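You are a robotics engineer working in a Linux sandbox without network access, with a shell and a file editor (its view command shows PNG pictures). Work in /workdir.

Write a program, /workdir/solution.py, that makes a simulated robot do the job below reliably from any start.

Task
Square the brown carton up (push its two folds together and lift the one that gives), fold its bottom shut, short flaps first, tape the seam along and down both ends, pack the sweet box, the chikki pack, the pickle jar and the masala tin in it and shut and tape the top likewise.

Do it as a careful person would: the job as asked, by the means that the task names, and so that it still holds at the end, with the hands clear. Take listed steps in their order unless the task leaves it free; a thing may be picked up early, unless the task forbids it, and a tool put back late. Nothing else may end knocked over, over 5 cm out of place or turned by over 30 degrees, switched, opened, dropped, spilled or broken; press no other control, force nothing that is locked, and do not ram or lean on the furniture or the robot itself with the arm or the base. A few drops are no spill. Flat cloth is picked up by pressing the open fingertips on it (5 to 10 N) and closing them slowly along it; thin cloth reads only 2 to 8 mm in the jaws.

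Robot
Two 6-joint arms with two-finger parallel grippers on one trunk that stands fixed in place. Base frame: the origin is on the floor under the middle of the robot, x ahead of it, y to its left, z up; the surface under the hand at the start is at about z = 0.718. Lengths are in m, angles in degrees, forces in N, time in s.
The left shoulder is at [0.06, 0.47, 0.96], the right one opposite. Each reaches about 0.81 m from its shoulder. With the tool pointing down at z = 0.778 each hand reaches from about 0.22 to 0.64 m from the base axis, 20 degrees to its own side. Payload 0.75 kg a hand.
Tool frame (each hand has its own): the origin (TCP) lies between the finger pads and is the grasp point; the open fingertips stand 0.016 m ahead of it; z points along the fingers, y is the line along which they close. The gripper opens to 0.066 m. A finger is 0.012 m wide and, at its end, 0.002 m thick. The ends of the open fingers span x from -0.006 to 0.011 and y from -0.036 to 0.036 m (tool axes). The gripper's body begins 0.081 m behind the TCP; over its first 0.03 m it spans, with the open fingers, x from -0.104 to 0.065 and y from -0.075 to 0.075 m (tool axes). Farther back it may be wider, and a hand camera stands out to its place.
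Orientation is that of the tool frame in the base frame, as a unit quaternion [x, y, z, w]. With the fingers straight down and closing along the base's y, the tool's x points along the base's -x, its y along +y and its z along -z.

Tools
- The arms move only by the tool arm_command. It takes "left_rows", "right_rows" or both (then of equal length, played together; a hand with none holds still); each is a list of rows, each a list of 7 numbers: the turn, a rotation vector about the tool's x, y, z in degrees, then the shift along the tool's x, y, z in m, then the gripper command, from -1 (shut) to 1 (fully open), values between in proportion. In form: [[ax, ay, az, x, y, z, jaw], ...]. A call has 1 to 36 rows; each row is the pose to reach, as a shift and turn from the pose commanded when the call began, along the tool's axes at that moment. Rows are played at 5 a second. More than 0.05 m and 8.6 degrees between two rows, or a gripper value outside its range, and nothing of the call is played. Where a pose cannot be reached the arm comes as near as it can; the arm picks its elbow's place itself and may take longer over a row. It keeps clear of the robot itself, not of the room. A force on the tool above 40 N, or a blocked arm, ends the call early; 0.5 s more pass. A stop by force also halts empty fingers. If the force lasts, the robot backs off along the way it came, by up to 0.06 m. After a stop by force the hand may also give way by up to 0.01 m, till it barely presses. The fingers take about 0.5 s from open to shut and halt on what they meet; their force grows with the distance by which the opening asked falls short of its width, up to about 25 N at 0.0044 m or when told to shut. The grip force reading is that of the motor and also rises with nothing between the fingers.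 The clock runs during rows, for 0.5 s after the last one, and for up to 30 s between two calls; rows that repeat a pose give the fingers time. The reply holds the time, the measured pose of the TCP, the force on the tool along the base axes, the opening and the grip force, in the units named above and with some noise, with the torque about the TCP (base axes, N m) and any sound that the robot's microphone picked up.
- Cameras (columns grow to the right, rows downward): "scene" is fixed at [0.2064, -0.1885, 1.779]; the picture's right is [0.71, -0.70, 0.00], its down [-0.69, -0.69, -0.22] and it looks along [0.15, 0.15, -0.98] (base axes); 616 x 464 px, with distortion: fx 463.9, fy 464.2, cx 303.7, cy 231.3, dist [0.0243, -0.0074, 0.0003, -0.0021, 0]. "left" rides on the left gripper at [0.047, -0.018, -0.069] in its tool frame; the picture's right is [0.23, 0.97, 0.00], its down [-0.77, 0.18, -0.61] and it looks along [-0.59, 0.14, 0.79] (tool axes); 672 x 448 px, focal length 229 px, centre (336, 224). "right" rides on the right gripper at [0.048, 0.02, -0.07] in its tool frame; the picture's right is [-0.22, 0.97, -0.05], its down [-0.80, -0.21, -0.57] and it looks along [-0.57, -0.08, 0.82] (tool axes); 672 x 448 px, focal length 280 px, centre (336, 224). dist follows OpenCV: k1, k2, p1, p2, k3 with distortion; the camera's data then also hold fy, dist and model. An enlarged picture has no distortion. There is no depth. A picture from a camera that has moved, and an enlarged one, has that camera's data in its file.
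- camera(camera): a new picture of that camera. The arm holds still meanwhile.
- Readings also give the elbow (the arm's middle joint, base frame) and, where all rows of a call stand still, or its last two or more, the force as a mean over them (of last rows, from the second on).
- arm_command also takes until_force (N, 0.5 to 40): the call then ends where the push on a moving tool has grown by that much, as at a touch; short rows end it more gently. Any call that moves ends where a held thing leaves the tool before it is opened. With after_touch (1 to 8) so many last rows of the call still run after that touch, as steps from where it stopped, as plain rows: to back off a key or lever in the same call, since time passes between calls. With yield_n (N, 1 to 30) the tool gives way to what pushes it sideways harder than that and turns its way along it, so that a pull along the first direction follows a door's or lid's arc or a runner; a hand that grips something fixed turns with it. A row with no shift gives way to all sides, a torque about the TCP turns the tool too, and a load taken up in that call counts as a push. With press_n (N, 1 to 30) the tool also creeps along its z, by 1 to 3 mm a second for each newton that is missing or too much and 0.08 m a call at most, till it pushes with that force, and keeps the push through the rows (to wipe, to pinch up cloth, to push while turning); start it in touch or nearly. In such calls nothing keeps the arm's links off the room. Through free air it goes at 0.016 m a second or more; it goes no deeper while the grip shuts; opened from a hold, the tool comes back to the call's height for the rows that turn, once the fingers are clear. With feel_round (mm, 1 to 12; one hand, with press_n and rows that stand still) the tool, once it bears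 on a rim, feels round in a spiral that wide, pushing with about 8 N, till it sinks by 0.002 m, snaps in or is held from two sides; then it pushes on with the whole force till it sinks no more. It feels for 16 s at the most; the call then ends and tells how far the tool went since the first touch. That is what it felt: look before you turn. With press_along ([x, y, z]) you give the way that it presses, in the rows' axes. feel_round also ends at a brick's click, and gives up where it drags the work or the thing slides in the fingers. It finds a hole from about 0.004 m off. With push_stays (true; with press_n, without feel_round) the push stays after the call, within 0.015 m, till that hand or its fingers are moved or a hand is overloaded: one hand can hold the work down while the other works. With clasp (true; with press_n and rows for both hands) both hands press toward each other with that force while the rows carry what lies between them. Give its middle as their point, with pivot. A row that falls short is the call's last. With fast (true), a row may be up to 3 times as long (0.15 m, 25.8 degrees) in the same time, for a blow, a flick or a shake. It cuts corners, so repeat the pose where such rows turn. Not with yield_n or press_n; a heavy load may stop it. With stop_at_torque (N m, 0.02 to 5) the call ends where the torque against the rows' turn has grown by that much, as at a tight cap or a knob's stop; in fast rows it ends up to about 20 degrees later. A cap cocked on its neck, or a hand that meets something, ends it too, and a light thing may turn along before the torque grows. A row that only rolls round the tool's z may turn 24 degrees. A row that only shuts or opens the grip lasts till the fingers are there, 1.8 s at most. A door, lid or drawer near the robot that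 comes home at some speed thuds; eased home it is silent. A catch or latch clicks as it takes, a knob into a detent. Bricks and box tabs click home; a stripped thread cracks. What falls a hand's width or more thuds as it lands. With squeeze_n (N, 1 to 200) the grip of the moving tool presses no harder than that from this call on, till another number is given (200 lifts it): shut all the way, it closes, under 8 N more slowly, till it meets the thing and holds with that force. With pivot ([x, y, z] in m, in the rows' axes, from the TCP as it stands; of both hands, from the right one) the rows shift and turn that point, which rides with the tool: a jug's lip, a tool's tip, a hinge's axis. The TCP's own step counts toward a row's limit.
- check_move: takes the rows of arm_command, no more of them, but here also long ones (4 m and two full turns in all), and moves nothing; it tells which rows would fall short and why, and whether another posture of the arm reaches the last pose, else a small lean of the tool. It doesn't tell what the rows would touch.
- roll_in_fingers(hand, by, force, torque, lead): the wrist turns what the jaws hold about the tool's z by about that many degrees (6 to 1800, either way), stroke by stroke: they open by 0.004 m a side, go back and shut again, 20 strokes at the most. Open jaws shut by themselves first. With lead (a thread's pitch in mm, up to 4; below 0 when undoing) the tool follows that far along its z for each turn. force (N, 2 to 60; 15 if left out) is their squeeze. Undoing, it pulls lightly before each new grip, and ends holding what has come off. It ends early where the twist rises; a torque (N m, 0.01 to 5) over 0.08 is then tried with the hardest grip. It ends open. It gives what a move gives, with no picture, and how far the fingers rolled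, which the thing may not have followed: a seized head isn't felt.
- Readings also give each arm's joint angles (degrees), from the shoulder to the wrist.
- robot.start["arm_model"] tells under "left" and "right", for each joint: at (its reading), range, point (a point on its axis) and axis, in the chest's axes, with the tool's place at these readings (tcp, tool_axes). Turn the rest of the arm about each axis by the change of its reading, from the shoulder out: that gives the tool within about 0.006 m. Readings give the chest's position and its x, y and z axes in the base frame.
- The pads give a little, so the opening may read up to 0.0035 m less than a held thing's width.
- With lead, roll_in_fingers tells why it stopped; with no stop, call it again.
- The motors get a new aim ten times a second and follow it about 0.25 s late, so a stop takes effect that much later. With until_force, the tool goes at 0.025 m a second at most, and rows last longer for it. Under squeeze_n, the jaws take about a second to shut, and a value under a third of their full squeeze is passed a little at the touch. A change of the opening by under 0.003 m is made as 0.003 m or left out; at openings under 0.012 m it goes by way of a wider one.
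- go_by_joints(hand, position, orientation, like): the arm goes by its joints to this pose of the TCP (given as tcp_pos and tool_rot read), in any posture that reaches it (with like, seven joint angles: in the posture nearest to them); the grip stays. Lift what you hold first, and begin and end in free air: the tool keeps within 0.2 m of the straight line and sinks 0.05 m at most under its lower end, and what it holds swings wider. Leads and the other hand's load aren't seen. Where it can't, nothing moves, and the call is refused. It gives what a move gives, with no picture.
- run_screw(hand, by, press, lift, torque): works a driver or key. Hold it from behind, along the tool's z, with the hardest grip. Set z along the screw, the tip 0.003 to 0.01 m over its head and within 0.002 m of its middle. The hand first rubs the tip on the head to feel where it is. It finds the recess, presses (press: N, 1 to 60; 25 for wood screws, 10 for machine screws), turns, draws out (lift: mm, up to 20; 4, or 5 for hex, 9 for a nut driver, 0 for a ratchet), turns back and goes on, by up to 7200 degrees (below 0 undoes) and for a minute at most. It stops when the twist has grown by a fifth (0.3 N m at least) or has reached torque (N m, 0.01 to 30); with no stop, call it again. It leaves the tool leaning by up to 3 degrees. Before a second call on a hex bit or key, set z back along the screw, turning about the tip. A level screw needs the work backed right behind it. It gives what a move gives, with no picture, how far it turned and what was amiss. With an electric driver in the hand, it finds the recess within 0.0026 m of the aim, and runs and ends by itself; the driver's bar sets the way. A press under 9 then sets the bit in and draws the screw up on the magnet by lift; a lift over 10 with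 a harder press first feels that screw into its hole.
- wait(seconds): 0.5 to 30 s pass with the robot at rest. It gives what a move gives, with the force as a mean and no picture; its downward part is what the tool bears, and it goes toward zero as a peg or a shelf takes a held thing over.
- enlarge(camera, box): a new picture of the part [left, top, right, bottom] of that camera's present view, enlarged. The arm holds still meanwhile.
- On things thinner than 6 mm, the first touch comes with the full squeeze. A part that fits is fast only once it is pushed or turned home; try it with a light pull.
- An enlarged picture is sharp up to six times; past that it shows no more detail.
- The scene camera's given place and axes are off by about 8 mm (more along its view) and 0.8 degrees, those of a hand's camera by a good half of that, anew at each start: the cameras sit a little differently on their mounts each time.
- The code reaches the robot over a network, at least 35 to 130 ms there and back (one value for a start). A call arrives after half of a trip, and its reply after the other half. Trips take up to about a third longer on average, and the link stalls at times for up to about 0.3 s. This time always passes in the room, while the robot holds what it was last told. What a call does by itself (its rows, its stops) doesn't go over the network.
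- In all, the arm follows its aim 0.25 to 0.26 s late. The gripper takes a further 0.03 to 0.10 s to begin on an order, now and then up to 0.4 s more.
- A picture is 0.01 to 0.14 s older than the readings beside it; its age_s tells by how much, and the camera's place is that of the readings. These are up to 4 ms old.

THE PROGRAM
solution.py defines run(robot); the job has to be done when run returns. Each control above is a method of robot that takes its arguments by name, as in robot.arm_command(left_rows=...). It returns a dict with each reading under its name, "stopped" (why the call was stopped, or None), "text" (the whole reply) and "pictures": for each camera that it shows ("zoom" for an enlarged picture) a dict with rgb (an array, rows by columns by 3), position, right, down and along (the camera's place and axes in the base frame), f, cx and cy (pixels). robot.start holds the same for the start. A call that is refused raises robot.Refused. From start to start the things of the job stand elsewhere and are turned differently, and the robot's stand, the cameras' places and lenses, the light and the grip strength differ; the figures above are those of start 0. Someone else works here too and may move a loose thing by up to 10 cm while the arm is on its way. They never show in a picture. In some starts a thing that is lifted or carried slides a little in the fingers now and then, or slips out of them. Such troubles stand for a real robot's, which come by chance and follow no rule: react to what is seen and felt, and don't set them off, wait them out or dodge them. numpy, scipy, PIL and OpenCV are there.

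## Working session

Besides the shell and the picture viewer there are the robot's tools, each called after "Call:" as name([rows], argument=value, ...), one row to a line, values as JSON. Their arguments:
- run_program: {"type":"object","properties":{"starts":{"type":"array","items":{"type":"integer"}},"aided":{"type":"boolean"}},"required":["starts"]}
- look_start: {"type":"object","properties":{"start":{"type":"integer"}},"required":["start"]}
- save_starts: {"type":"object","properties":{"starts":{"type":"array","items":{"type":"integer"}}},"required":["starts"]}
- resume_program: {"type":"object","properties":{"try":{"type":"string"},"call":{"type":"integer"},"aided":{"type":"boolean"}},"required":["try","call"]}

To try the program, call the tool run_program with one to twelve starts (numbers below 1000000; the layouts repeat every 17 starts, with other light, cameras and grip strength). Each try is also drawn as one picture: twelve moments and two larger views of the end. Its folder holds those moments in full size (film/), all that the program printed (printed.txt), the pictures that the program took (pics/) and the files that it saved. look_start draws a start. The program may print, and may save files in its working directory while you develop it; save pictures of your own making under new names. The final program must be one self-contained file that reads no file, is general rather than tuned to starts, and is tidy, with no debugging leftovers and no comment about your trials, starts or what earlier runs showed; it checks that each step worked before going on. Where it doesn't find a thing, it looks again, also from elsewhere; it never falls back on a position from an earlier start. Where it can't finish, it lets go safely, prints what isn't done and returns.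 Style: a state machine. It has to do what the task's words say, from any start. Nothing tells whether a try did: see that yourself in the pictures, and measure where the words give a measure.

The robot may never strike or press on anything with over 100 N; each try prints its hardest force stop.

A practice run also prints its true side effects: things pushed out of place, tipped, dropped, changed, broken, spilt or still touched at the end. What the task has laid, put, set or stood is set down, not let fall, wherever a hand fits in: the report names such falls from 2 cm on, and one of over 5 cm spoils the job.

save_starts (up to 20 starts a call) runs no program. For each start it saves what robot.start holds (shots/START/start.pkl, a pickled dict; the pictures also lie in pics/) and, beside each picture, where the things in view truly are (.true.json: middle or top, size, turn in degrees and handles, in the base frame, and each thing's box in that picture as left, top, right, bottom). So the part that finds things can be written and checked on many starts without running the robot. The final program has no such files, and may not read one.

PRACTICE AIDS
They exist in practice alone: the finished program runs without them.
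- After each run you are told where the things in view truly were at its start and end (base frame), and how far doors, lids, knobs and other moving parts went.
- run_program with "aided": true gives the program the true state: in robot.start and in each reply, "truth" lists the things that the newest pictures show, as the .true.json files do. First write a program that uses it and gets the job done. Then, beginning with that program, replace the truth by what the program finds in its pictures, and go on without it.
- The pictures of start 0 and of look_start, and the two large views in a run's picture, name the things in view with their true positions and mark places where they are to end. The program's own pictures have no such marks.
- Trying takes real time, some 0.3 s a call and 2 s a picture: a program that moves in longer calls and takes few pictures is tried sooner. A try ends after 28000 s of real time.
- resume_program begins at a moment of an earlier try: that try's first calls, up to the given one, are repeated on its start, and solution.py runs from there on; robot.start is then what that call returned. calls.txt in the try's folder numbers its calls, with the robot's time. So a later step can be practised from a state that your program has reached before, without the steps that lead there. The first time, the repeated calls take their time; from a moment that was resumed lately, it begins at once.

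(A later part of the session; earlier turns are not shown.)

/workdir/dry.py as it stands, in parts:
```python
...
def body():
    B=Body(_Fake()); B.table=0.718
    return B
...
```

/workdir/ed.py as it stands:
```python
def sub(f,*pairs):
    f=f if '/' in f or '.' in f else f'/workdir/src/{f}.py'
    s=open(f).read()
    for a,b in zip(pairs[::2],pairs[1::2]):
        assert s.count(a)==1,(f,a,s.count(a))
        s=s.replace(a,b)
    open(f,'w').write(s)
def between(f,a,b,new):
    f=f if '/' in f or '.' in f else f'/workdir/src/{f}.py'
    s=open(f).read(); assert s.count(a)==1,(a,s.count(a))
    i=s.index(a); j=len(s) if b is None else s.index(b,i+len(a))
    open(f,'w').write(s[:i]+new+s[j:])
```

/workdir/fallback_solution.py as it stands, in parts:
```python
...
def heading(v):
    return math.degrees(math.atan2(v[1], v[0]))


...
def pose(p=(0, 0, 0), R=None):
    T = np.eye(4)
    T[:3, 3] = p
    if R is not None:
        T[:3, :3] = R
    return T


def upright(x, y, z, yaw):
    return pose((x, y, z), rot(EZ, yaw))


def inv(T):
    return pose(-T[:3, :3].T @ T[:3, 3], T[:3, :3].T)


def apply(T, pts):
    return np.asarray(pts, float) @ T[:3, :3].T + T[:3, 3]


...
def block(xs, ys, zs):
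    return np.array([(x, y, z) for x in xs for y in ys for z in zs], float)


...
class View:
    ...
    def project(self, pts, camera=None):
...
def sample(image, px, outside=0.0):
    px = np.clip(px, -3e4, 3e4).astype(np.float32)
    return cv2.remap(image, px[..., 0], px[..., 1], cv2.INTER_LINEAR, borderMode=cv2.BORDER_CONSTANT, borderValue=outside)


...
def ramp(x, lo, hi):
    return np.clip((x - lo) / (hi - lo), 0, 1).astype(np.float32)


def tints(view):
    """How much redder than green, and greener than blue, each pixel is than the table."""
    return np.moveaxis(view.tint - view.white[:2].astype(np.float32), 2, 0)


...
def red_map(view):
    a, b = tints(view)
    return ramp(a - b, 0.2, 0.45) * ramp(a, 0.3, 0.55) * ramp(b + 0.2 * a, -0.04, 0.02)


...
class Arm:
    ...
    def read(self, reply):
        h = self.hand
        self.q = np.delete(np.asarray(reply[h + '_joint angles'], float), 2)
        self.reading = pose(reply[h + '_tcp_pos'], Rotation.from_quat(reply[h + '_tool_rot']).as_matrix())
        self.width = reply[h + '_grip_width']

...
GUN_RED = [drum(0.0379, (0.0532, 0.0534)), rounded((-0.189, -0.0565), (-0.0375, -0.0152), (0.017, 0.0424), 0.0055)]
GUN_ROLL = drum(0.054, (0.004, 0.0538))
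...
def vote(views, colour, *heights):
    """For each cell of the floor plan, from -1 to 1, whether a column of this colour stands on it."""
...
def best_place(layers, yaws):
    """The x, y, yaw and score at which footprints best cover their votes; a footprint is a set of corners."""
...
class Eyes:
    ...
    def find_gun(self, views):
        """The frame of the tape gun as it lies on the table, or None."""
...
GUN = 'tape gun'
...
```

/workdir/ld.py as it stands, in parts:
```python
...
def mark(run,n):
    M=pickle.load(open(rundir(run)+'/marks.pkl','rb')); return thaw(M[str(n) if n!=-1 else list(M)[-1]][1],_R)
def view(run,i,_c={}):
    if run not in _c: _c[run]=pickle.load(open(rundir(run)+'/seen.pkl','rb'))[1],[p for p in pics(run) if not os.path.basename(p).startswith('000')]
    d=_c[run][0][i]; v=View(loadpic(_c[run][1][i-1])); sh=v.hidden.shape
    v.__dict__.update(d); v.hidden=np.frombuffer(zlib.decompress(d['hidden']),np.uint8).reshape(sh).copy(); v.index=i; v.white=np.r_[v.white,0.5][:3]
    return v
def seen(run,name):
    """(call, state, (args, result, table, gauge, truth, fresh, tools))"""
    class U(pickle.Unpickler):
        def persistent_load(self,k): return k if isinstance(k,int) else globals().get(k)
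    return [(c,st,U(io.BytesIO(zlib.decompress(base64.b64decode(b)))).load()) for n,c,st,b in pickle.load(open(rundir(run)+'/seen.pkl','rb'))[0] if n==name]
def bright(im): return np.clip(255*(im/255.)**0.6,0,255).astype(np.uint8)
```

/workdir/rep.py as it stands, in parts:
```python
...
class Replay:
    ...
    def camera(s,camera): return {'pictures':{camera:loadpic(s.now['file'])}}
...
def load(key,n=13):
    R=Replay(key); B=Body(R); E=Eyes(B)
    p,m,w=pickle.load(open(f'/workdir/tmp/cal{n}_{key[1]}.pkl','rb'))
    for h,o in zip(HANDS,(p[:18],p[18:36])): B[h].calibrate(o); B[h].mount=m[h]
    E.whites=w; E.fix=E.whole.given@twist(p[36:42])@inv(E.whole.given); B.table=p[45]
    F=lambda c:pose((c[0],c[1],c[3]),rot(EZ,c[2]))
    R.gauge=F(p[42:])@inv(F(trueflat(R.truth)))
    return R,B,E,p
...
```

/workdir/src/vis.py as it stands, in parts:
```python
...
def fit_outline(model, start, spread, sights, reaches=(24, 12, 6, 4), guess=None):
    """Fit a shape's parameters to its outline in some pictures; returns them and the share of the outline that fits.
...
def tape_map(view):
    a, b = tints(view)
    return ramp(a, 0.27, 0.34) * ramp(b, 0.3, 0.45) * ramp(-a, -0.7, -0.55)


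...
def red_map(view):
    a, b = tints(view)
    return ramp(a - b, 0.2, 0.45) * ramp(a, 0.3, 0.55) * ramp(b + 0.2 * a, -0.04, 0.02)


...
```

View /workdir/tmp/a.png

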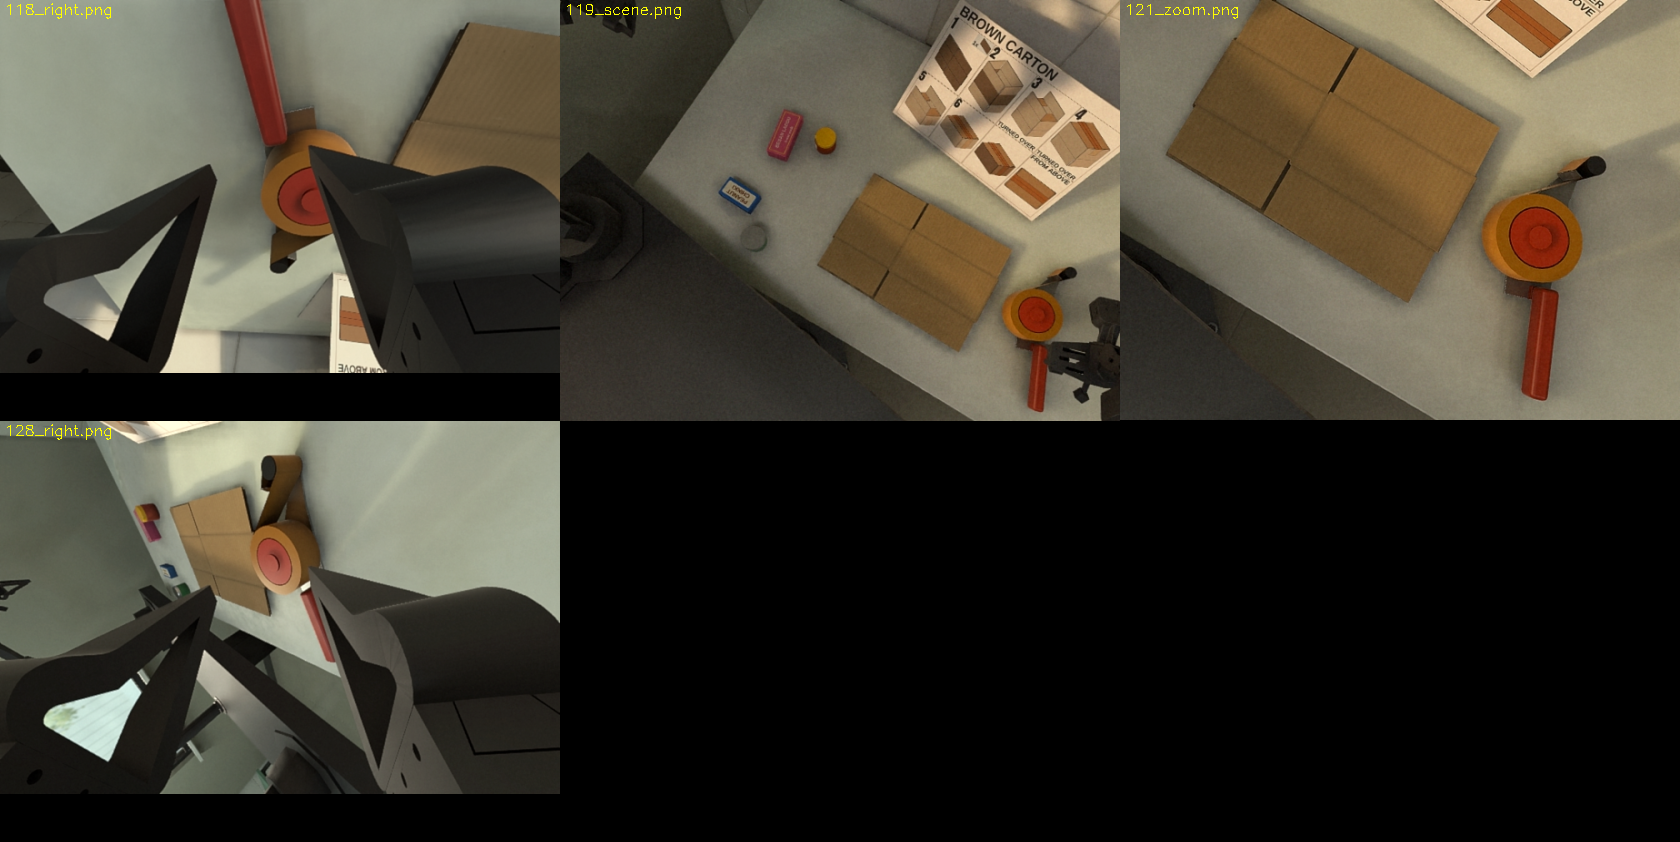

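```bash
cd /workdir && export OMP_NUM_THREADS=1 OPENBLAS_NUM_THREADS=1; sed -n '/^class View/,/def project/p' src/vis.py; sed -n '/def balance/,/def [a-z_]*(/p' src/eyes.py; sed -n '/^def vote/,/^def coloured/p' src/eyes.py; cat tmp/st.py; cat tmp/sv.py
```

```text
class View:
    """A picture with its camera."""

    def __init__(self, picture):
        self.rgb = np.asarray(picture['rgb']).astype(np.float32)
        self.focal = vec(picture['f'], picture.get('fy', picture['f']))
        self.centre = vec(picture['cx'], picture['cy']) - 0.5
        self.dist = picture.get('dist')
        u, _, vt = np.linalg.svd(np.column_stack([picture[k] for k in ('right', 'down', 'along')]))
        self.given = pose(picture['position'], u @ vt)
        self.pose = self.given
        self.white = vec(0, 0, 1)
        self.hidden = np.zeros(self.rgb.shape[:2], np.uint8)
        logs = np.log(cv2.GaussianBlur(self.rgb, (0, 0), 0.8) + 4.0)
        self.tint = logs[..., :2] - logs[..., 1:]

    def project(self, pts, camera=None):
    def balance(self, views, flat=None):
        """Take the colour of the table round the flat carton as the camera's white, and note how brown the card looks to it."""
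        bare, z = WORK_AREA, self.body.table
        if flat is not None:
            bare = bare & (np.abs((FLOOR_PLAN - flat[:2]) @ rot(EZ, flat[2])[:2, :2] - (WIDE / 2, 0)) > (0.23, 0.17)).any(2)
        table, whole = (np.vstack([plan_of(v, v.tint, z)[area & (plan_of(v, v.hidden, z, 1) == 0)] for v in views]) for area in (bare, WORK_AREA))
        white = np.median(table, 0)
        self.whites[views[0].camera][:] = *white, np.clip(np.percentile((whole - white).sum(1), 86), 0.34, 0.55)

    def fit_mount(self, hand, views):
def vote(views, colour, *heights):
    """For each cell of the floor plan, from -1 to 1, whether a column of this colour stands on it."""
    total = 0.0
    for view in views:
        signed = (2 * colour(view) - 1) * (1 - view.hidden)
        total = total + np.min([plan_of(view, signed, z) for z in heights], 0)
    return np.clip(total, -1, 1).astype(np.float32)


def best_place(layers, yaws):
    """The x, y, yaw and score at which footprints best cover their votes; a footprint is a set of corners."""
    best = (0.0, 0.0, 0.0, -1.0)
    n = math.ceil(max(np.linalg.norm(shape[:, :2], axis=1).max() for _, shape in layers) / CELL)
    for yaw in yaws:
        score, area = 0.0, 0.0
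        for votes, shape in layers:
            stamp = np.zeros((2 * n + 1, 2 * n + 1), np.float32)
            cells = (shape @ rot(EZ, yaw).T)[:, 1::-1] / CELL + n
            cv2.fillPoly(stamp, [cv2.convexHull(cells.round().astype(np.int32))], 1)
            score, area = score + cv2.filter2D(votes, -1, stamp, borderType=cv2.BORDER_CONSTANT), area + stamp.sum()
        score = cv2.GaussianBlur(score / area, (0, 0), 1)
        if score.max() > best[3]:
            best = (*FLOOR_PLAN.reshape(-1, 2)[score.argmax()], float(yaw), float(score.max()))
    return best


def cells_of(points):
    return ((np.asarray(points)[..., :2] - FLOOR_PLAN[0, 0]) / CELL).round().astype(np.int32)


def plan_at(plan, points):
    i, j = np.moveaxis(np.clip(cells_of(points), 0, np.array(plan.shape) - 1), -1, 0)
    return plan[i, j]


def distance_plan(shapes):
    """For each cell of the floor plan, the distance to the nearest of these convex shapes."""
    free = np.ones(FLOOR_PLAN.shape[:2], np.uint8)
    for shape in shapes:
        cv2.fillPoly(free, [cv2.convexHull(cells_of(shape)[:, ::-1].copy())], 0)
    return ndimage.distance_transform_edt(free) * CELL


def coloured_part(name, size):
exec(open('ld.py').read())
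n=collections.Counter()
for s in range(204+int(sys.argv[1]),264,2):
    R=_R(); R.start=pickle.load(open(f'shots/{s}/start.pkl','rb')); T=alltruth(s); f=trueflat(T)
    B=Body(R); E=Eyes(B); V={c:E.prepare(c,p) for c,p in R.start['pictures'].items()}; v=V['scene']; o=[]
    E.balance([v])
    try:
        g=E.find_flat([v]); 
        if np.linalg.norm(g[:2]-f[:2])>0.05 or abs(g[2]-f[2])>8: o.append(f'flat {g-f[:3]}')
    except Trouble: o.append(f'noflat hid{plan_of(v,v.hidden,f[3],1)[(np.abs((FLOOR_PLAN-f[:2])@rot(EZ,f[2])[:2,:2]-(WIDE/2,0))<(0.187,0.131)).all(2)].mean():.2f}')
    for c in V: E.balance([V[c]],f)
    B.table=f[3]; B.things['carton']=[]
    try: B.things['leaflet']=[E.find_leaflet(v)]
    except Trouble: o.append('noleaflet')
    for c,v in V.items():
      for name in (*GOODS,GUN):
        t=next((t for k,t in T.items() if TRUE_NAMES[name] in k and 'foot_top_z' in t),None)
        if t is None: continue
        P=vec(*t['centre'])+block((-.03,0,.03),(-.03,0,.03),(0.02,)); vis=sample(v.hidden,v.project(P[None]),1).mean()==0
        if name==GUN: r=E.find_gun([v]); r=None if r is None else apply(r,(-0.0365,-0.0087,0))
        else: r=E.find_good(name,v); r=r and r[0][:3,3]
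        n[name,vis,r is not None]+=1
        if r is None and vis: o.append(f'miss {name} {c}')
        if r is not None and np.linalg.norm(r[:2]-t['centre'][:2])>0.06: o.append(f'FALSE {name} {c} {mm(r[:2])} vis{vis*1}')
    if o: print(s,o)
print([(k[0][0],k[1]*1,k[2]*1,c) for k,c in sorted(n.items()) if k[1]])
exec(open('ld.py').read())
def surveys(runs=((69,(103,106)),(70,(102,104,105,107,108,109,111,112,113,116,117)))):
    for r,ss in runs:
        for s in ss:
            run=(r,s); J=mark(run,1)[0]; V=[view(run,i) for i in range(1,18)]
            J.eyes.whites={k:np.r_[w,0.5][:3] for k,w in J.eyes.whites.items()}
            for v in V: J.eyes.mask(v); v.white=J.eyes.whites[v.camera]
            yield s,J,V
```

```bash
cd /workdir && export OMP_NUM_THREADS=1 OPENBLAS_NUM_THREADS=1; cat tmp/gev.py | head -40; ls -d runs/*/seen.pkl | sed 's/runs.//;s/.seen.pkl//;s/_start/:/' | tr '\n' ' '
```

```text
"""gev.py part(0/1) : goods detector over recorded spots"""
exec(open('/workdir/ld.py').read())
RUNS=[(69,103),(69,106)]+[(70,s) for s in (102,104,105,107,108,109,111,112,113,116,117)]
def cases(run):
    J=mark(run,1)[0]; C=seen(run,'find_carton'); last={}
    for c,st,(a,r,table,gauge,truth,fresh,tools) in seen(run,'spot'):
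        name,views,before=a
        if name==GUN: continue
        t=next((t for n,t in truth.items() if TRUE_NAMES[name] in n and 'foot_top_z' in t),None)
        if t is None: continue
        T=gauge@upright(*t['centre'],t['yaw']); v=view(run,views[0])
        key=(name,st,tuple(np.round(T[:2,3],2)),tuple(np.round(v.pose[:3,3],2)),tuple(v.centre.round()))
        if key in last: continue
        last[key]=1
        cs=[x[2][1] for x in C if x[0]<=c]; J.body.table=table; J.expect(cs[-1] if cs else J.carton)
        yield J,name,v,before,r,T
def err(name,F,T):
    if F is None: return None
    return round(1000*np.linalg.norm((F-T)[:2,3]),1), 0 if is_round(name) else round(abs((heading(F[:3,0])-heading(T[:3,0])+90)%180-90),1)
if __name__=='__main__' and len(sys.argv)>1:
    out=[]
    for run in RUNS[int(sys.argv[1])::2]:
        for J,name,v,before,r,T in cases(run):
            if len(sys.argv)>2 and name[0] not in sys.argv[2]: continue
            f=J.eyes.find_good(name,v,None if before is None else before[:3,3])
            out.append((run,v.index,v.camera,name,round(np.linalg.norm(v.pose[:3,3]-T[:3,3]),2),err(name,r,T),err(name,f and f[0],T)))
    pickle.dump(out,open(f'/workdir/tmp/gev{sys.argv[1]}.pkl','wb'))
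066:0 066:12 066:2 066:7 067:1 067:10 067:14 067:6 068:6 069:103 069:105 069:106 069:112 069:116 069:117 070:102 070:104 070:105 070:107 070:108 070:109 070:110 070:111 070:112 070:113 070:116 070:117 074:104 074:108 074:110 074:111 074:114 074:115 074:117 074:118 074:222 074:224 074:245 074:253 075:114 075:115 075:118 076:104 076:108 076:110 076:111 076:117 076:222 076:224 076:245 076:253 077:111 077:236 077:248 077:257 077:306 077:309 077:310 077:311 077:312 077:313 077:317 077:320 078:317 079:306 083:510 083:513 083:514 083:515 083:516 083:517 083:518 083:519 083:520 083:521 083:523 083:524 
```

```bash
cd /workdir && export OMP_NUM_THREADS=1 OPENBLAS_NUM_THREADS=1; cat > tmp/gun.py <<'E'
exec(open('/workdir/ld.py').read())
import glob
RUNS=[(int(d.split('/')[-2][:3]),int(d.split('/')[-2].split('start')[1])) for d in sorted(glob.glob('/workdir/runs/*/seen.pkl'))]
RUNS=[r for r in RUNS if r[0] in (70,75,76,77) or r[0]>=83]
RUNS=list({r[1]:r for r in RUNS}.values())
def gcases(run):
    try: J=mark(run,1)[0]
    except Exception as e: return
    last={}
    for c,st,(a,r,table,gauge,truth,fresh,tools) in seen(run,'spot'):
        name,views,before=a
        if name!=GUN: continue
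        t=next((t for n,t in truth.items() if TRUE_NAMES[name] in n and 'foot_top_z' in t),None)
        if t is None or t['tilt']>3 or t['foot_top_z'][0]>0.735: continue
        T=gauge@upright(*t['centre'],t['yaw'])@pose((0.0365,0.0087,0)); T[2,3]=table
        V=[view(run,i) for i in views]
        key=(tuple(np.round(T[:2,3],2)),tuple(np.round(V[0].pose[:3,3],2)),tuple(V[0].centre.round()))
        if key in last: continue
        last[key]=1; J.body.table=table
        yield J,V,r,T
E
cat > tmp/gcol.py <<'E'
exec(open('/workdir/tmp/gun.py').read())
ang=np.radians(np.arange(0,360,10))
parts={'handle':block(np.linspace(-0.18,-0.07,20),(-0.03,-0.0265,-0.023),(0.0424,)),'disc':np.c_[0.026*np.cos(ang),0.026*np.sin(ang),ang*0+0.0533],'roll':np.c_[0.046*np.cos(ang),0.046*np.sin(ang),ang*0+0.0533]}
out=[]
for run in RUNS[int(sys.argv[1])::2]:
    for J,V,r,T in gcases(run):
        for v in V:
            a,b=tints(v)
            P={k:apply(T,p) for k,p in parts.items()}
            if len(V)>3: P['card']=apply(J.frame,block(np.linspace(-0.09,0.24,12),np.linspace(-0.11,0.11,8),(0.008,)))
            for k,p in P.items():
                px=v.project(p[None]); ok=sample(v.hidden,px,1)[0]==0
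                if ok.mean()<0.4: continue
                out.append((run,v.index,v.camera,k,sample(a,px,0)[0][ok],sample(b,px,0)[0][ok],np.stack([sample(v.rgb[...,c].copy(),px,0)[0][ok] for c in range(3)],1),v.white.copy()))
pickle.dump(out,open(f'/workdir/tmp/gcol{sys.argv[1]}.pkl','wb'))
E
python3 tmp/gcol.py 0 & python3 tmp/gcol.py 1; wait; cat > tmp/gplot.py <<'E'
import pickle,numpy as np,cv2
D=sum((pickle.load(open(f'/workdir/tmp/gcol{i}.pkl','rb')) for i in (0,1)),[])
im=np.full((700,1400,3),255,np.uint8); col={'handle':(0,0,255),'disc':(255,0,255),'roll':(0,170,0),'card':(255,0,0)}
def P(a,b,o=0): return (int(o+40+a*380),int(640-b*330))
for o in (0,700):
  for g in np.arange(0,1.8,0.2):
    cv2.line(im,P(g,-0.1,o),P(g,1.9,o),(220,220,220)); cv2.line(im,P(0,g,o),P(1.7,g,o),(220,220,220)); cv2.putText(im,f'{g:.1f}',P(g,-0.15,o),0,0.4,(0,0,0)); cv2.putText(im,f'{g:.1f}',P(-0.1,g,o),0,0.4,(0,0,0))
for run,i,cam,k,a,b,rgb,w in D:
    cv2.circle(im,P(np.median(a),np.median(b)),5 if run[1]==523 else 2,col[k],1 if run[1]==523 else -1)
    A,B=np.median(a),np.median(b); r,g,bl=1,np.exp(-A),np.exp(-A-B)
    cv2.circle(im,P(A,1.5*(g-bl)/(r-bl),700),5 if run[1]==523 else 2,col[k],1 if run[1]==523 else -1)
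cv2.imwrite('/workdir/tmp/a.png',im); print(len(D),len({d[0] for d in D}))
E
python3 tmp/gplot.py
```

```text
2326 42
```

View /workdir/tmp/a.png

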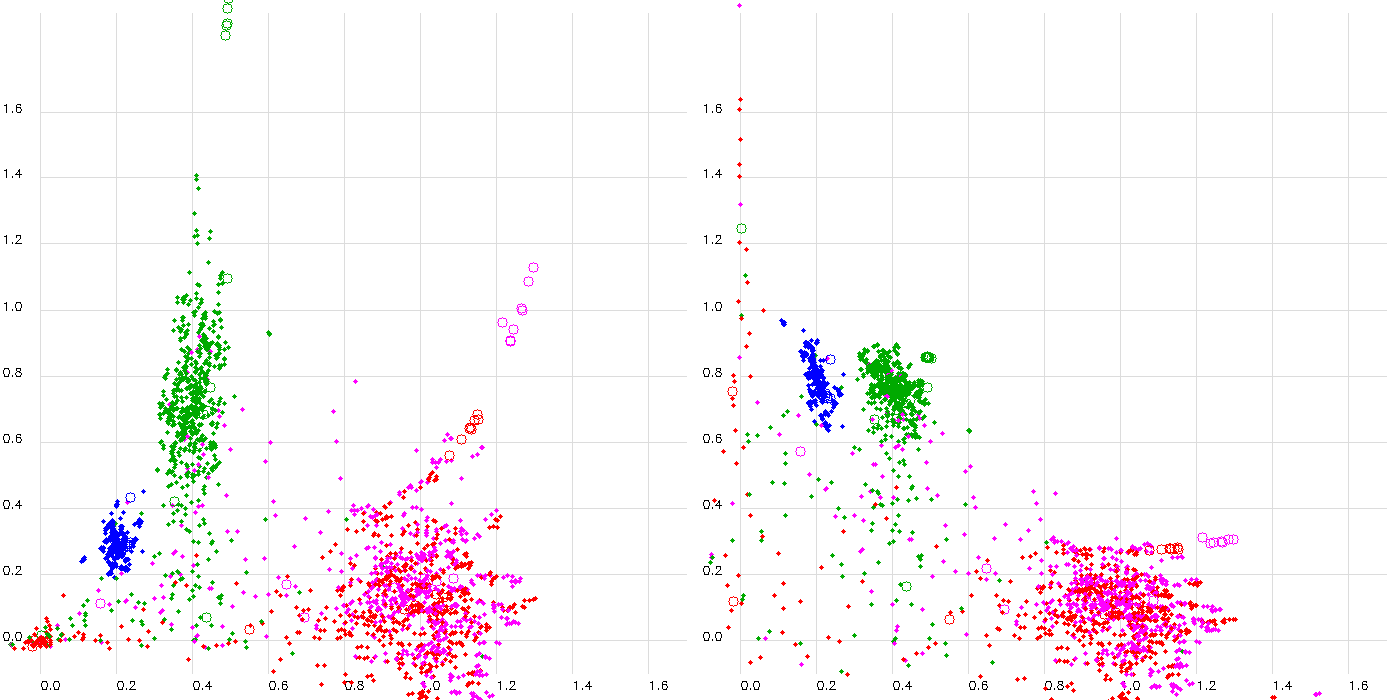

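Call:
save_starts(starts=[600,601,602,603,604,605,606,607,608,609,610,611,612,613,614,615,616,617,618,619])

```text
shots/600: start.pkl, pics/000_scene.true.json, pics/000_right.true.json, pics/000_left.true.json
shots/601: start.pkl, pics/000_scene.true.json, pics/000_right.true.json, pics/000_left.true.json
shots/602: start.pkl, pics/000_scene.true.json, pics/000_right.true.json, pics/000_left.true.json
shots/603: start.pkl, pics/000_scene.true.json, pics/000_right.true.json, pics/000_left.true.json
shots/604: start.pkl, pics/000_scene.true.json, pics/000_right.true.json, pics/000_left.true.json
shots/605: start.pkl, pics/000_scene.true.json, pics/000_right.true.json, pics/000_left.true.json
shots/606: start.pkl, pics/000_scene.true.json, pics/000_right.true.json, pics/000_left.true.json
shots/607: start.pkl, pics/000_scene.true.json, pics/000_right.true.json, pics/000_left.true.json
shots/608: start.pkl, pics/000_scene.true.json, pics/000_right.true.json, pics/000_left.true.json
shots/609: start.pkl, pics/000_scene.true.json, pics/000_right.true.json, pics/000_left.true.json
shots/610: start.pkl, pics/000_scene.true.json, pics/000_right.true.json, pics/000_left.true.json
shots/611: start.pkl, pics/000_scene.true.json, pics/000_right.true.json, pics/000_left.true.json
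shots/612: start.pkl, pics/000_scene.true.json, pics/000_right.true.json, pics/000_left.true.json
shots/613: start.pkl, pics/000_scene.true.json, pics/000_right.true.json, pics/000_left.true.json
shots/614: start.pkl, pics/000_scene.true.json, pics/000_right.true.json, pics/000_left.true.json
shots/615: start.pkl, pics/000_scene.true.json, pics/000_right.true.json, pics/000_left.true.json
shots/616: start.pkl, pics/000_scene.true.json, pics/000_right.true.json, pics/000_left.true.json
shots/617: start.pkl, pics/000_scene.true.json, pics/000_right.true.json, pics/000_left.true.json
shots/618: start.pkl, pics/000_scene.true.json, pics/000_right.true.json, pics/000_left.true.json
shots/619: start.pkl, pics/000_scene.true.json, pics/000_right.true.json, pics/000_left.true.json
```

```bash
cd /workdir && export OMP_NUM_THREADS=1 OPENBLAS_NUM_THREADS=1; cat > tmp/gunev.py <<'E'
exec(open('/workdir/tmp/gun.py').read())
def err(F,T):
    if F is None: return None
    return round(1000*np.linalg.norm((F-T)[:2,3]),1), round(abs((heading(F[:3,0])-heading(T[:3,0])+180)%360-180),1)
out=[]
for run in RUNS[int(sys.argv[1])::2]:
    for J,V,r,T in gcases(run):
        hv=[round(1-float(sample(v.hidden,v.project(apply(T,block(np.linspace(-0.18,-0.07,12),(-0.0265,),(0.0424,)))[None]),1).mean()),1) for v in V]
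        dv=[round(1-float(sample(v.hidden,v.project(apply(T,GUN_RED[0])[None]),1).mean()),1) for v in V]
        out.append((run,V[0].index,''.join(v.camera[0] for v in V),max(hv),max(dv),err(r,T),err(J.eyes.find_gun(V),T)))
pickle.dump(out,open(f'/workdir/tmp/gunev{sys.argv[1]}.pkl','wb'))
E
cat > tmp/gunrep.py <<'E'
import pickle,numpy as np
D=sum((pickle.load(open(f'/workdir/tmp/gunev{i}.pkl','rb')) for i in (0,1)),[])
for k in (5,6):
    e=np.array([d[k] for d in D if d[k]]); print(len(D),len(e),np.percentile(e,[50,90,99],axis=0).round(1).tolist())
bad=lambda e: e is None or e[0]>8 or e[1]>3
for d in D:
    if (bad(d[5]) or bad(d[6])) and (d[3]>0.3 or d[4]>0.3 or d[5] or d[6]): print(*[x if not isinstance(x,tuple) else tuple(map(float,x)) for x in d])
E
python3 - <<'E'
exec(open('ed.py').read())
sub('vis',"return ramp(a - b, 0.2, 0.45) * ramp(a, 0.3, 0.55)","return ramp(a - np.minimum(b, 0.45), 0.2, 0.45) * ramp(a, 0.3, 0.55)")
E
time (python3 tmp/gunev.py 0 & python3 tmp/gunev.py 1; wait); python3 tmp/gunrep.py
```

```text
325 315 [[1.5, 0.4], [2.9, 0.9], [4.5, 1.7]]
325 286 [[1.6, 0.4], [3.0, 0.8], [12.3, 1.9]]
(70.0, 102.0) 1 srrrrrrrr 1.0 1.0 (0.2, 0.3) None
(70.0, 105.0) 1 srrrrrrrr 1.0 1.0 (0.7, 0.1) None
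(76.0, 108.0) 1 srrrrrrrr 1.0 1.0 (1.2, 1.0) None
(76.0, 110.0) 1 srrrrrrrr 1.0 1.0 (1.3, 1.5) None
(70.0, 112.0) 1 srrrrrrrr 1.0 1.0 (0.9, 0.2) None
(70.0, 116.0) 1 srrrrrrrr 1.0 1.0 (2.7, 2.9) None
(75.0, 114.0) 1 srrrrrrrr 1.0 1.0 (0.6, 0.3) None
(75.0, 118.0) 1 srrrrrrrr 1.0 1.0 (1.6, 0.2) None
(76.0, 224.0) 1 srrrrrrrr 1.0 1.0 (1.0, 0.3) None
(76.0, 253.0) 1 srrrrrrrr 1.0 1.0 (0.4, 1.3) None
(77.0, 248.0) 1 srrrrrrrr 1.0 1.0 (0.9, 0.2) None
(77.0, 306.0) 1 srrrrrrrr 1.0 1.0 (0.4, 0.1) None
(77.0, 310.0) 1 srrrrrrrr 1.0 1.0 (1.1, 0.0) None
(77.0, 312.0) 1 srrrrrrrr 1.0 1.0 (1.4, 0.3) None
(77.0, 317.0) 1 srrrrrrrr 1.0 1.0 (0.3, 0.4) None
(83.0, 510.0) 1 srrrrrrrr 1.0 1.0 (2.6, 1.0) None
(83.0, 514.0) 1 srrrrrrrr 1.0 1.0 (1.1, 0.5) None
(83.0, 516.0) 1 srrrrrrrr 1.0 1.0 (1.7, 0.0) None
(83.0, 518.0) 1 srrrrrrrr 1.0 1.0 (1.3, 0.5) None
(83.0, 520.0) 1 srrrrrrrr 1.0 1.0 (0.3, 0.2) None
(83.0, 523.0) 1 srrrrrrrr 1.0 1.0 (0.7, 0.3) None
(83.0, 523.0) 30 rs 0.8 1.0 None (1.5, 0.5)
(83.0, 523.0) 32 s 1.0 1.0 None (0.6, 0.2)
(83.0, 523.0) 33 s 0.7 1.0 None (0.5, 0.4)
(83.0, 523.0) 34 s 1.0 1.0 None (0.6, 0.1)
(83.0, 523.0) 37 r 0.8 1.0 (1.7, 23.1) (1.7, 23.1)
(83.0, 523.0) 38 rs 1.0 1.0 None (1.6, 0.3)
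(83.0, 523.0) 46 rs 1.0 1.0 None (1.8, 0.1)
(83.0, 523.0) 86 rs 0.8 1.0 None (1.1, 0.7)
(76.0, 104.0) 1 srrrrrrrr 1.0 1.0 (1.3, 0.9) None
(70.0, 107.0) 1 srrrrrrrr 1.0 1.0 (0.7, 0.5) (12.2, 0.3)
(70.0, 109.0) 1 srrrrrrrr 1.0 1.0 (1.5, 0.7) (8.3, 1.4)
(77.0, 111.0) 1 srrrrrrrr 1.0 1.0 (1.7, 0.8) None
(70.0, 113.0) 1 srrrrrrrr 1.0 1.0 (0.6, 0.6) None
(76.0, 117.0) 1 srrrrrrrr 1.0 1.0 (2.4, 0.1) (13.8, 2.0)
(75.0, 115.0) 1 srrrrrrrr 1.0 1.0 (0.5, 0.4) (11.5, 1.2)
(76.0, 222.0) 1 srrrrrrrr 1.0 1.0 (0.4, 1.1) None
(76.0, 245.0) 1 srrrrrrrr 1.0 1.0 (1.0, 0.7) (13.2, 0.7)
(77.0, 236.0) 1 srrrrrrrr 1.0 1.0 (0.9, 0.2) None
(77.0, 257.0) 1 srrrrrrrr 1.0 1.0 (0.1, 1.0) None
(77.0, 309.0) 1 srrrrrrrr 1.0 1.0 (0.8, 0.3) None
(77.0, 311.0) 1 srrrrrrrr 1.0 1.0 (1.1, 0.3) None
(77.0, 313.0) 1 srrrrrrrr 1.0 1.0 (1.0, 0.6) None
(77.0, 320.0) 1 srrrrrrrr 1.0 1.0 (2.2, 1.3) None
(83.0, 513.0) 1 srrrrrrrr 1.0 1.0 (1.5, 0.4) None
(83.0, 515.0) 1 srrrrrrrr 1.0 1.0 (1.8, 0.0) None
(83.0, 517.0) 1 srrrrrrrr 1.0 1.0 (0.9, 0.3) None
(83.0, 517.0) 39 rs 1.0 0.8 None None
(83.0, 519.0) 1 srrrrrrrr 1.0 1.0 (0.8, 0.7) (336.3, 120.6)
(83.0, 521.0) 1 srrrrrrrr 1.0 1.0 (1.4, 1.7) None
(83.0, 524.0) 1 srrrrrrrr 1.0 1.0 (2.2, 0.2) None
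real	3m4.502s
user	5m6.829s
sys	0m3.255s
```

```bash
cd /workdir && export OMP_NUM_THREADS=1 OPENBLAS_NUM_THREADS=1; sed -i 's/        if name!=GUN: continue/        if name!=GUN or len(views)>3: continue/' tmp/gun.py; cat > tmp/g2.py <<'E'
exec(open('/workdir/tmp/gun.py').read())
rows=[]
for run,i in (((83,517),39),((83,523),37)):
    for J,V,r,T in gcases(run):
        if V[0].index==i:
            for v in V:
                im=bright(v.rgb).copy(); m=np.dstack([red_map(v)*255,tape_map(v)*255,v.hidden*120]).astype(np.uint8)
                for part in GUN_RED:
                    cv2.polylines(m,[cv2.convexHull(v.project(apply(T,part)).astype(np.int32))],True,(255,255,255))
                rows.append(np.vstack([cv2.resize(x,(450,320)) for x in (im,m)]))
            z=J.body.table; views=V
            layers = [(vote(views, lambda v: np.maximum(red_map(v), tape_map(v)), z + 0.053), GUN_ROLL),
                  (vote(views, red_map, z + 0.053), GUN_RED[0]), (vote(views, red_map, z + 0.02, z + 0.04), GUN_RED[1])]
            *start, score = best_place(layers, range(-180, 180, 5))
            p, share = fit_outline(lambda p: [(GUN_RED, inv(upright(p[0], p[1], z, p[2])) @ v.pose) for v in views], start, (0.01, 0.01, 5), [(v, red_map(v)) for v in views], (14, 8, 4))
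            print(start,score,p,share,T[:2,3],heading(T[:3,0]))
cv2.imwrite('tmp/a.png',np.hstack(rows)[...,::-1])
E
python3 tmp/g2.py; sed -n '/^def fit_outline/,/^def /p' src/vis.py; grep -a 'spot.*gun' runs/083_start517/log.txt | head
```

```text
[np.float64(0.4320000000000003), np.float64(-0.5799999999999997), -40.0] 0.5749139189720154 [  0.437  -0.58  -38.807] 0.4481132075471698 [ 0.435 -0.579] -39.78497617589334
[np.float64(0.5320000000000004), np.float64(-0.35999999999999954), 50.0] 0.43952834606170654 [ 0.519 -0.354 49.829] 1.0 [ 0.521 -0.355] 26.776693618909288
def fit_outline(model, start, spread, sights, reaches=(24, 12, 6, 4), guess=None):
    """Fit a shape's parameters to its outline in some pictures; returns them and the share of the outline that fits.

    sights pairs views with colour maps, and model(p) gives the convex parts and the camera's pose for each."""
    start, spread = np.asarray(start, float), np.asarray(spread, float)
    x = np.zeros(len(start)) if guess is None else (guess - start) / spread
    for reach in reaches:
        edges, seen = [], 0
        for (view, member), (parts, camera) in zip(sights, model(start + x * spread)):
            ends, t, px, normal = outline(view, parts, camera)
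            if len(px):
                px, good, open_to_view = find_edges(view, member, px, normal, reach)
                seen += (good | open_to_view).sum()
                ends, t, px, normal = ends[good], t[good], px[good], normal[good]
            edges.append((view, ends, t, px, normal))
        if sum(len(e[1]) for e in edges) < 8:
            return start, 0.0

        def misses(x):
            return np.concatenate([((view.project(on_edges(parts, ends, t), camera) - px) * normal).sum(1)
                                   for (view, ends, t, px, normal), (parts, camera) in zip(edges, model(start + x * spread))])

        x, miss = solve(misses, x, max(0.8, reach / 5))
    return start + x * spread, float((np.abs(miss) < 2.0).sum() / seen)


def solve(misses, x, scale, rounds=3):
 [54]   spot p1 tape gun (-0 -1 0) 0
 [126]   spot p35 tape gun (2 -2 0) 1
 [130]   spot p37 tape gun (2 -3 0) 1
 [138]   spot p39 tape gun False
*[140]   spot p41 tape gun (5 -1 0) 0
 [347]   spot p97 tape gun (1 -1 0) 0
 [350]   spot p99 tape gun (2 -1 0) 0
 [735]   spot p222 tape gun (2 -1 0) 0
 [741]   spot p224 tape gun (2 -1 0) 0
 [826]   spot p239 tape gun (0 1 0) 1
```

View /workdir/tmp/a.png

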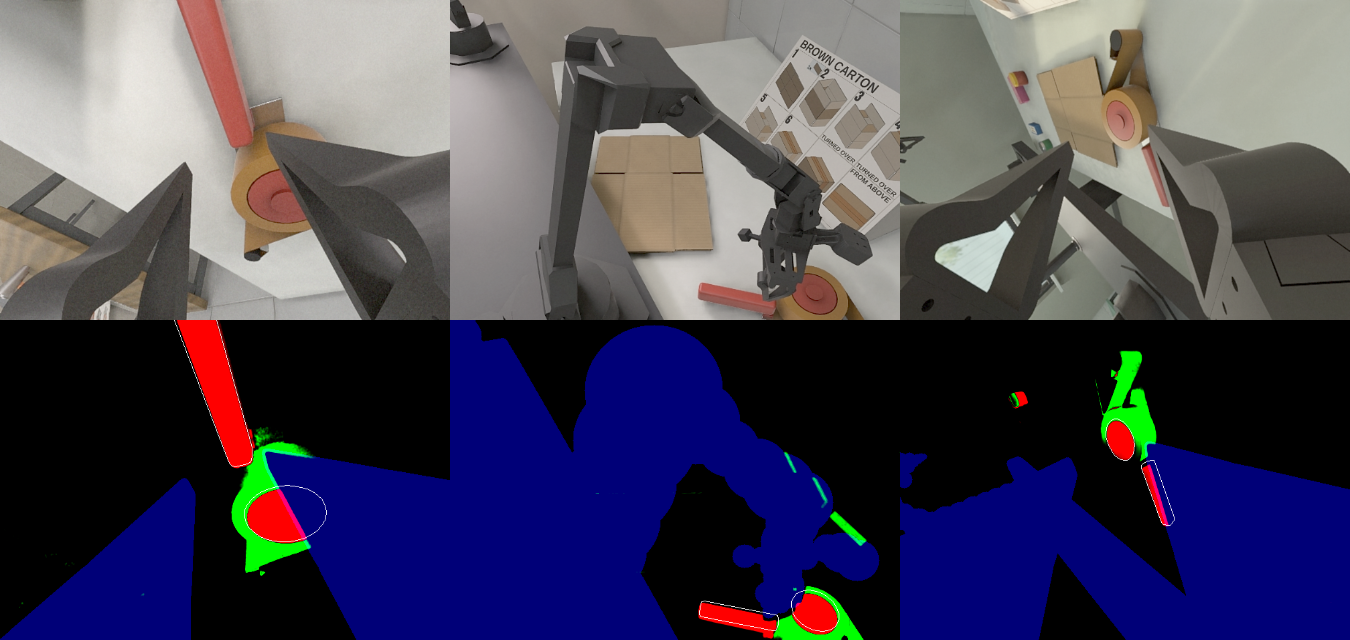

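```bash
cd /workdir && export OMP_NUM_THREADS=1 OPENBLAS_NUM_THREADS=1 && ./build.sh && cp solution.py fallback_solution.py && wc -l solution.py && grep -n "def " src/eyes.py src/vis.py && cat tmp/st.py
```

```text
2174 lines, longest 165 31 over 140
2174 solution.py
src/eyes.py:20:def plan_of(view, image, z, outside=0.0, cells=FLOOR_PLAN):
src/eyes.py:25:def vote(views, colour, *heights):
src/eyes.py:34:def best_place(layers, yaws):
src/eyes.py:51:def cells_of(points):
src/eyes.py:55:def plan_at(plan, points):
src/eyes.py:60:def distance_plan(shapes):
src/eyes.py:68:def coloured_part(name, size):
src/eyes.py:75:def tape_contrast(view, frame, places):
src/eyes.py:84:def finger_parts(width):
src/eyes.py:95:    def __init__(self, body):
src/eyes.py:107:    def hides(self, hand, q):
src/eyes.py:113:    def arm_balls(self, hand, q, width):
src/eyes.py:117:    def park(self, *hands):
src/eyes.py:121:    def shot(self, camera):
src/eyes.py:124:    def zoom(self, at, half):
src/eyes.py:132:    def prepare(self, camera, picture):
src/eyes.py:140:    def pose_of(self, view):
src/eyes.py:146:    def mask(self, view):
src/eyes.py:158:    def viewpoints(self, hand, target, near, far, count=60):
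src/eyes.py:173:    def search(self, hands, spots):
src/eyes.py:184:    def balance(self, views, flat=None):
src/eyes.py:193:    def fit_mount(self, hand, views):
src/eyes.py:217:    def find_flat(self, views):
src/eyes.py:227:    def calibrate(self, views, flat):
src/eyes.py:232:        def model(p):
src/eyes.py:252:    def adopt(self, known):
src/eyes.py:259:    def find_table(self, views):
src/eyes.py:270:        def edge(facing, band, innermost):
src/eyes.py:284:    def find_leaflet(self, view):
src/eyes.py:305:    def find_gun(self, views):
src/eyes.py:315:    def find_good(self, name, view, expected=None, floor=0.0):
src/eyes.py:331:    def find_coloured(self, name, view, z):
src/eyes.py:343:    def find_tin(self, view, expected, z):
src/eyes.py:367:    def find_held(self, hand, looks, grasp, last):
src/eyes.py:381:    def find_carton(self, views, carton, free):
src/eyes.py:389:        def parts(p):
src/eyes.py:392:        def masks(shape):
src/eyes.py:399:        def cover(p):
src/vis.py:10:def block(xs, ys, zs):
src/vis.py:14:def drum(radius, zs, centre=(0.0, 0.0), n=28):
src/vis.py:20:def rounded(xs, ys, zs, radius):
src/vis.py:25:def corners(box):
src/vis.py:29:def carton_parts(opening=90.0, top=(0, 0, 0, 0), bottom=(0, 0, 0, 0)):
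src/vis.py:49:def lying(x, y, yaw, table):
src/vis.py:54:def box_of(part):
src/vis.py:64:    def __init__(self, place, opening, rim=0.0, upper=(0, 0, 0, 0), lower=(0, 0, 0, 0)):
src/vis.py:73:    def frame(self, table):
src/vis.py:78:    def parts(self, table, state=None):
src/vis.py:85:    def near(self, place, distance, angle):
src/vis.py:94:    def __init__(self, picture):
src/vis.py:107:    def project(self, pts, camera=None):
src/vis.py:119:    def hide(self, part, margin=4):
src/vis.py:128:    def hide_balls(self, balls):
src/vis.py:134:def sample(image, px, outside=0.0):
src/vis.py:139:def on_edges(parts, ends, t):
src/vis.py:144:def outline(view, parts, camera, spacing=5.0):
src/vis.py:176:def find_edges(view, member, px, normal, reach):
src/vis.py:196:def fit_outline(model, start, spread, sights, reaches=(24, 12, 6, 4), guess=None):
src/vis.py:214:        def misses(x):
src/vis.py:222:def solve(misses, x, scale, rounds=3):
src/vis.py:235:def ramp(x, lo, hi):
src/vis.py:239:def tints(view):
src/vis.py:244:def filled(view, depth):
src/vis.py:256:def card_map(view):
src/vis.py:261:def tape_map(view):
src/vis.py:266:def roll_map(view):
src/vis.py:272:def red_map(view):
src/vis.py:277:def pink_map(view):
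src/vis.py:283:def blue_map(view):
src/vis.py:288:def yellow_map(view):
src/vis.py:293:def print_map(view):
exec(open('ld.py').read())
n=collections.Counter()
for s in range(204+int(sys.argv[1]),264,2):
    R=_R(); R.start=pickle.load(open(f'shots/{s}/start.pkl','rb')); T=alltruth(s); f=trueflat(T)
    B=Body(R); E=Eyes(B); V={c:E.prepare(c,p) for c,p in R.start['pictures'].items()}; v=V['scene']; o=[]
    E.balance([v])
    try:
        g=E.find_flat([v]); 
        if np.linalg.norm(g[:2]-f[:2])>0.05 or abs(g[2]-f[2])>8: o.append(f'flat {g-f[:3]}')
    except Trouble: o.append(f'noflat hid{plan_of(v,v.hidden,f[3],1)[(np.abs((FLOOR_PLAN-f[:2])@rot(EZ,f[2])[:2,:2]-(WIDE/2,0))<(0.187,0.131)).all(2)].mean():.2f}')
    for c in V: E.balance([V[c]],f)
    B.table=f[3]; B.things['carton']=[]
    try: B.things['leaflet']=[E.find_leaflet(v)]
    except Trouble: o.append('noleaflet')
    for c,v in V.items():
      for name in (*GOODS,GUN):
        t=next((t for k,t in T.items() if TRUE_NAMES[name] in k and 'foot_top_z' in t),None)
        if t is None: continue
        P=vec(*t['centre'])+block((-.03,0,.03),(-.03,0,.03),(0.02,)); vis=sample(v.hidden,v.project(P[None]),1).mean()==0
        if name==GUN: r=E.find_gun([v]); r=None if r is None else apply(r,(-0.0365,-0.0087,0))
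        else: r=E.find_good(name,v); r=r and r[0][:3,3]
        n[name,vis,r is not None]+=1
        if r is None and vis: o.append(f'miss {name} {c}')
        if r is not None and np.linalg.norm(r[:2]-t['centre'][:2])>0.06: o.append(f'FALSE {name} {c} {mm(r[:2])} vis{vis*1}')
    if o: print(s,o)
print([(k[0][0],k[1]*1,k[2]*1,c) for k,c in sorted(n.items()) if k[1]])
```

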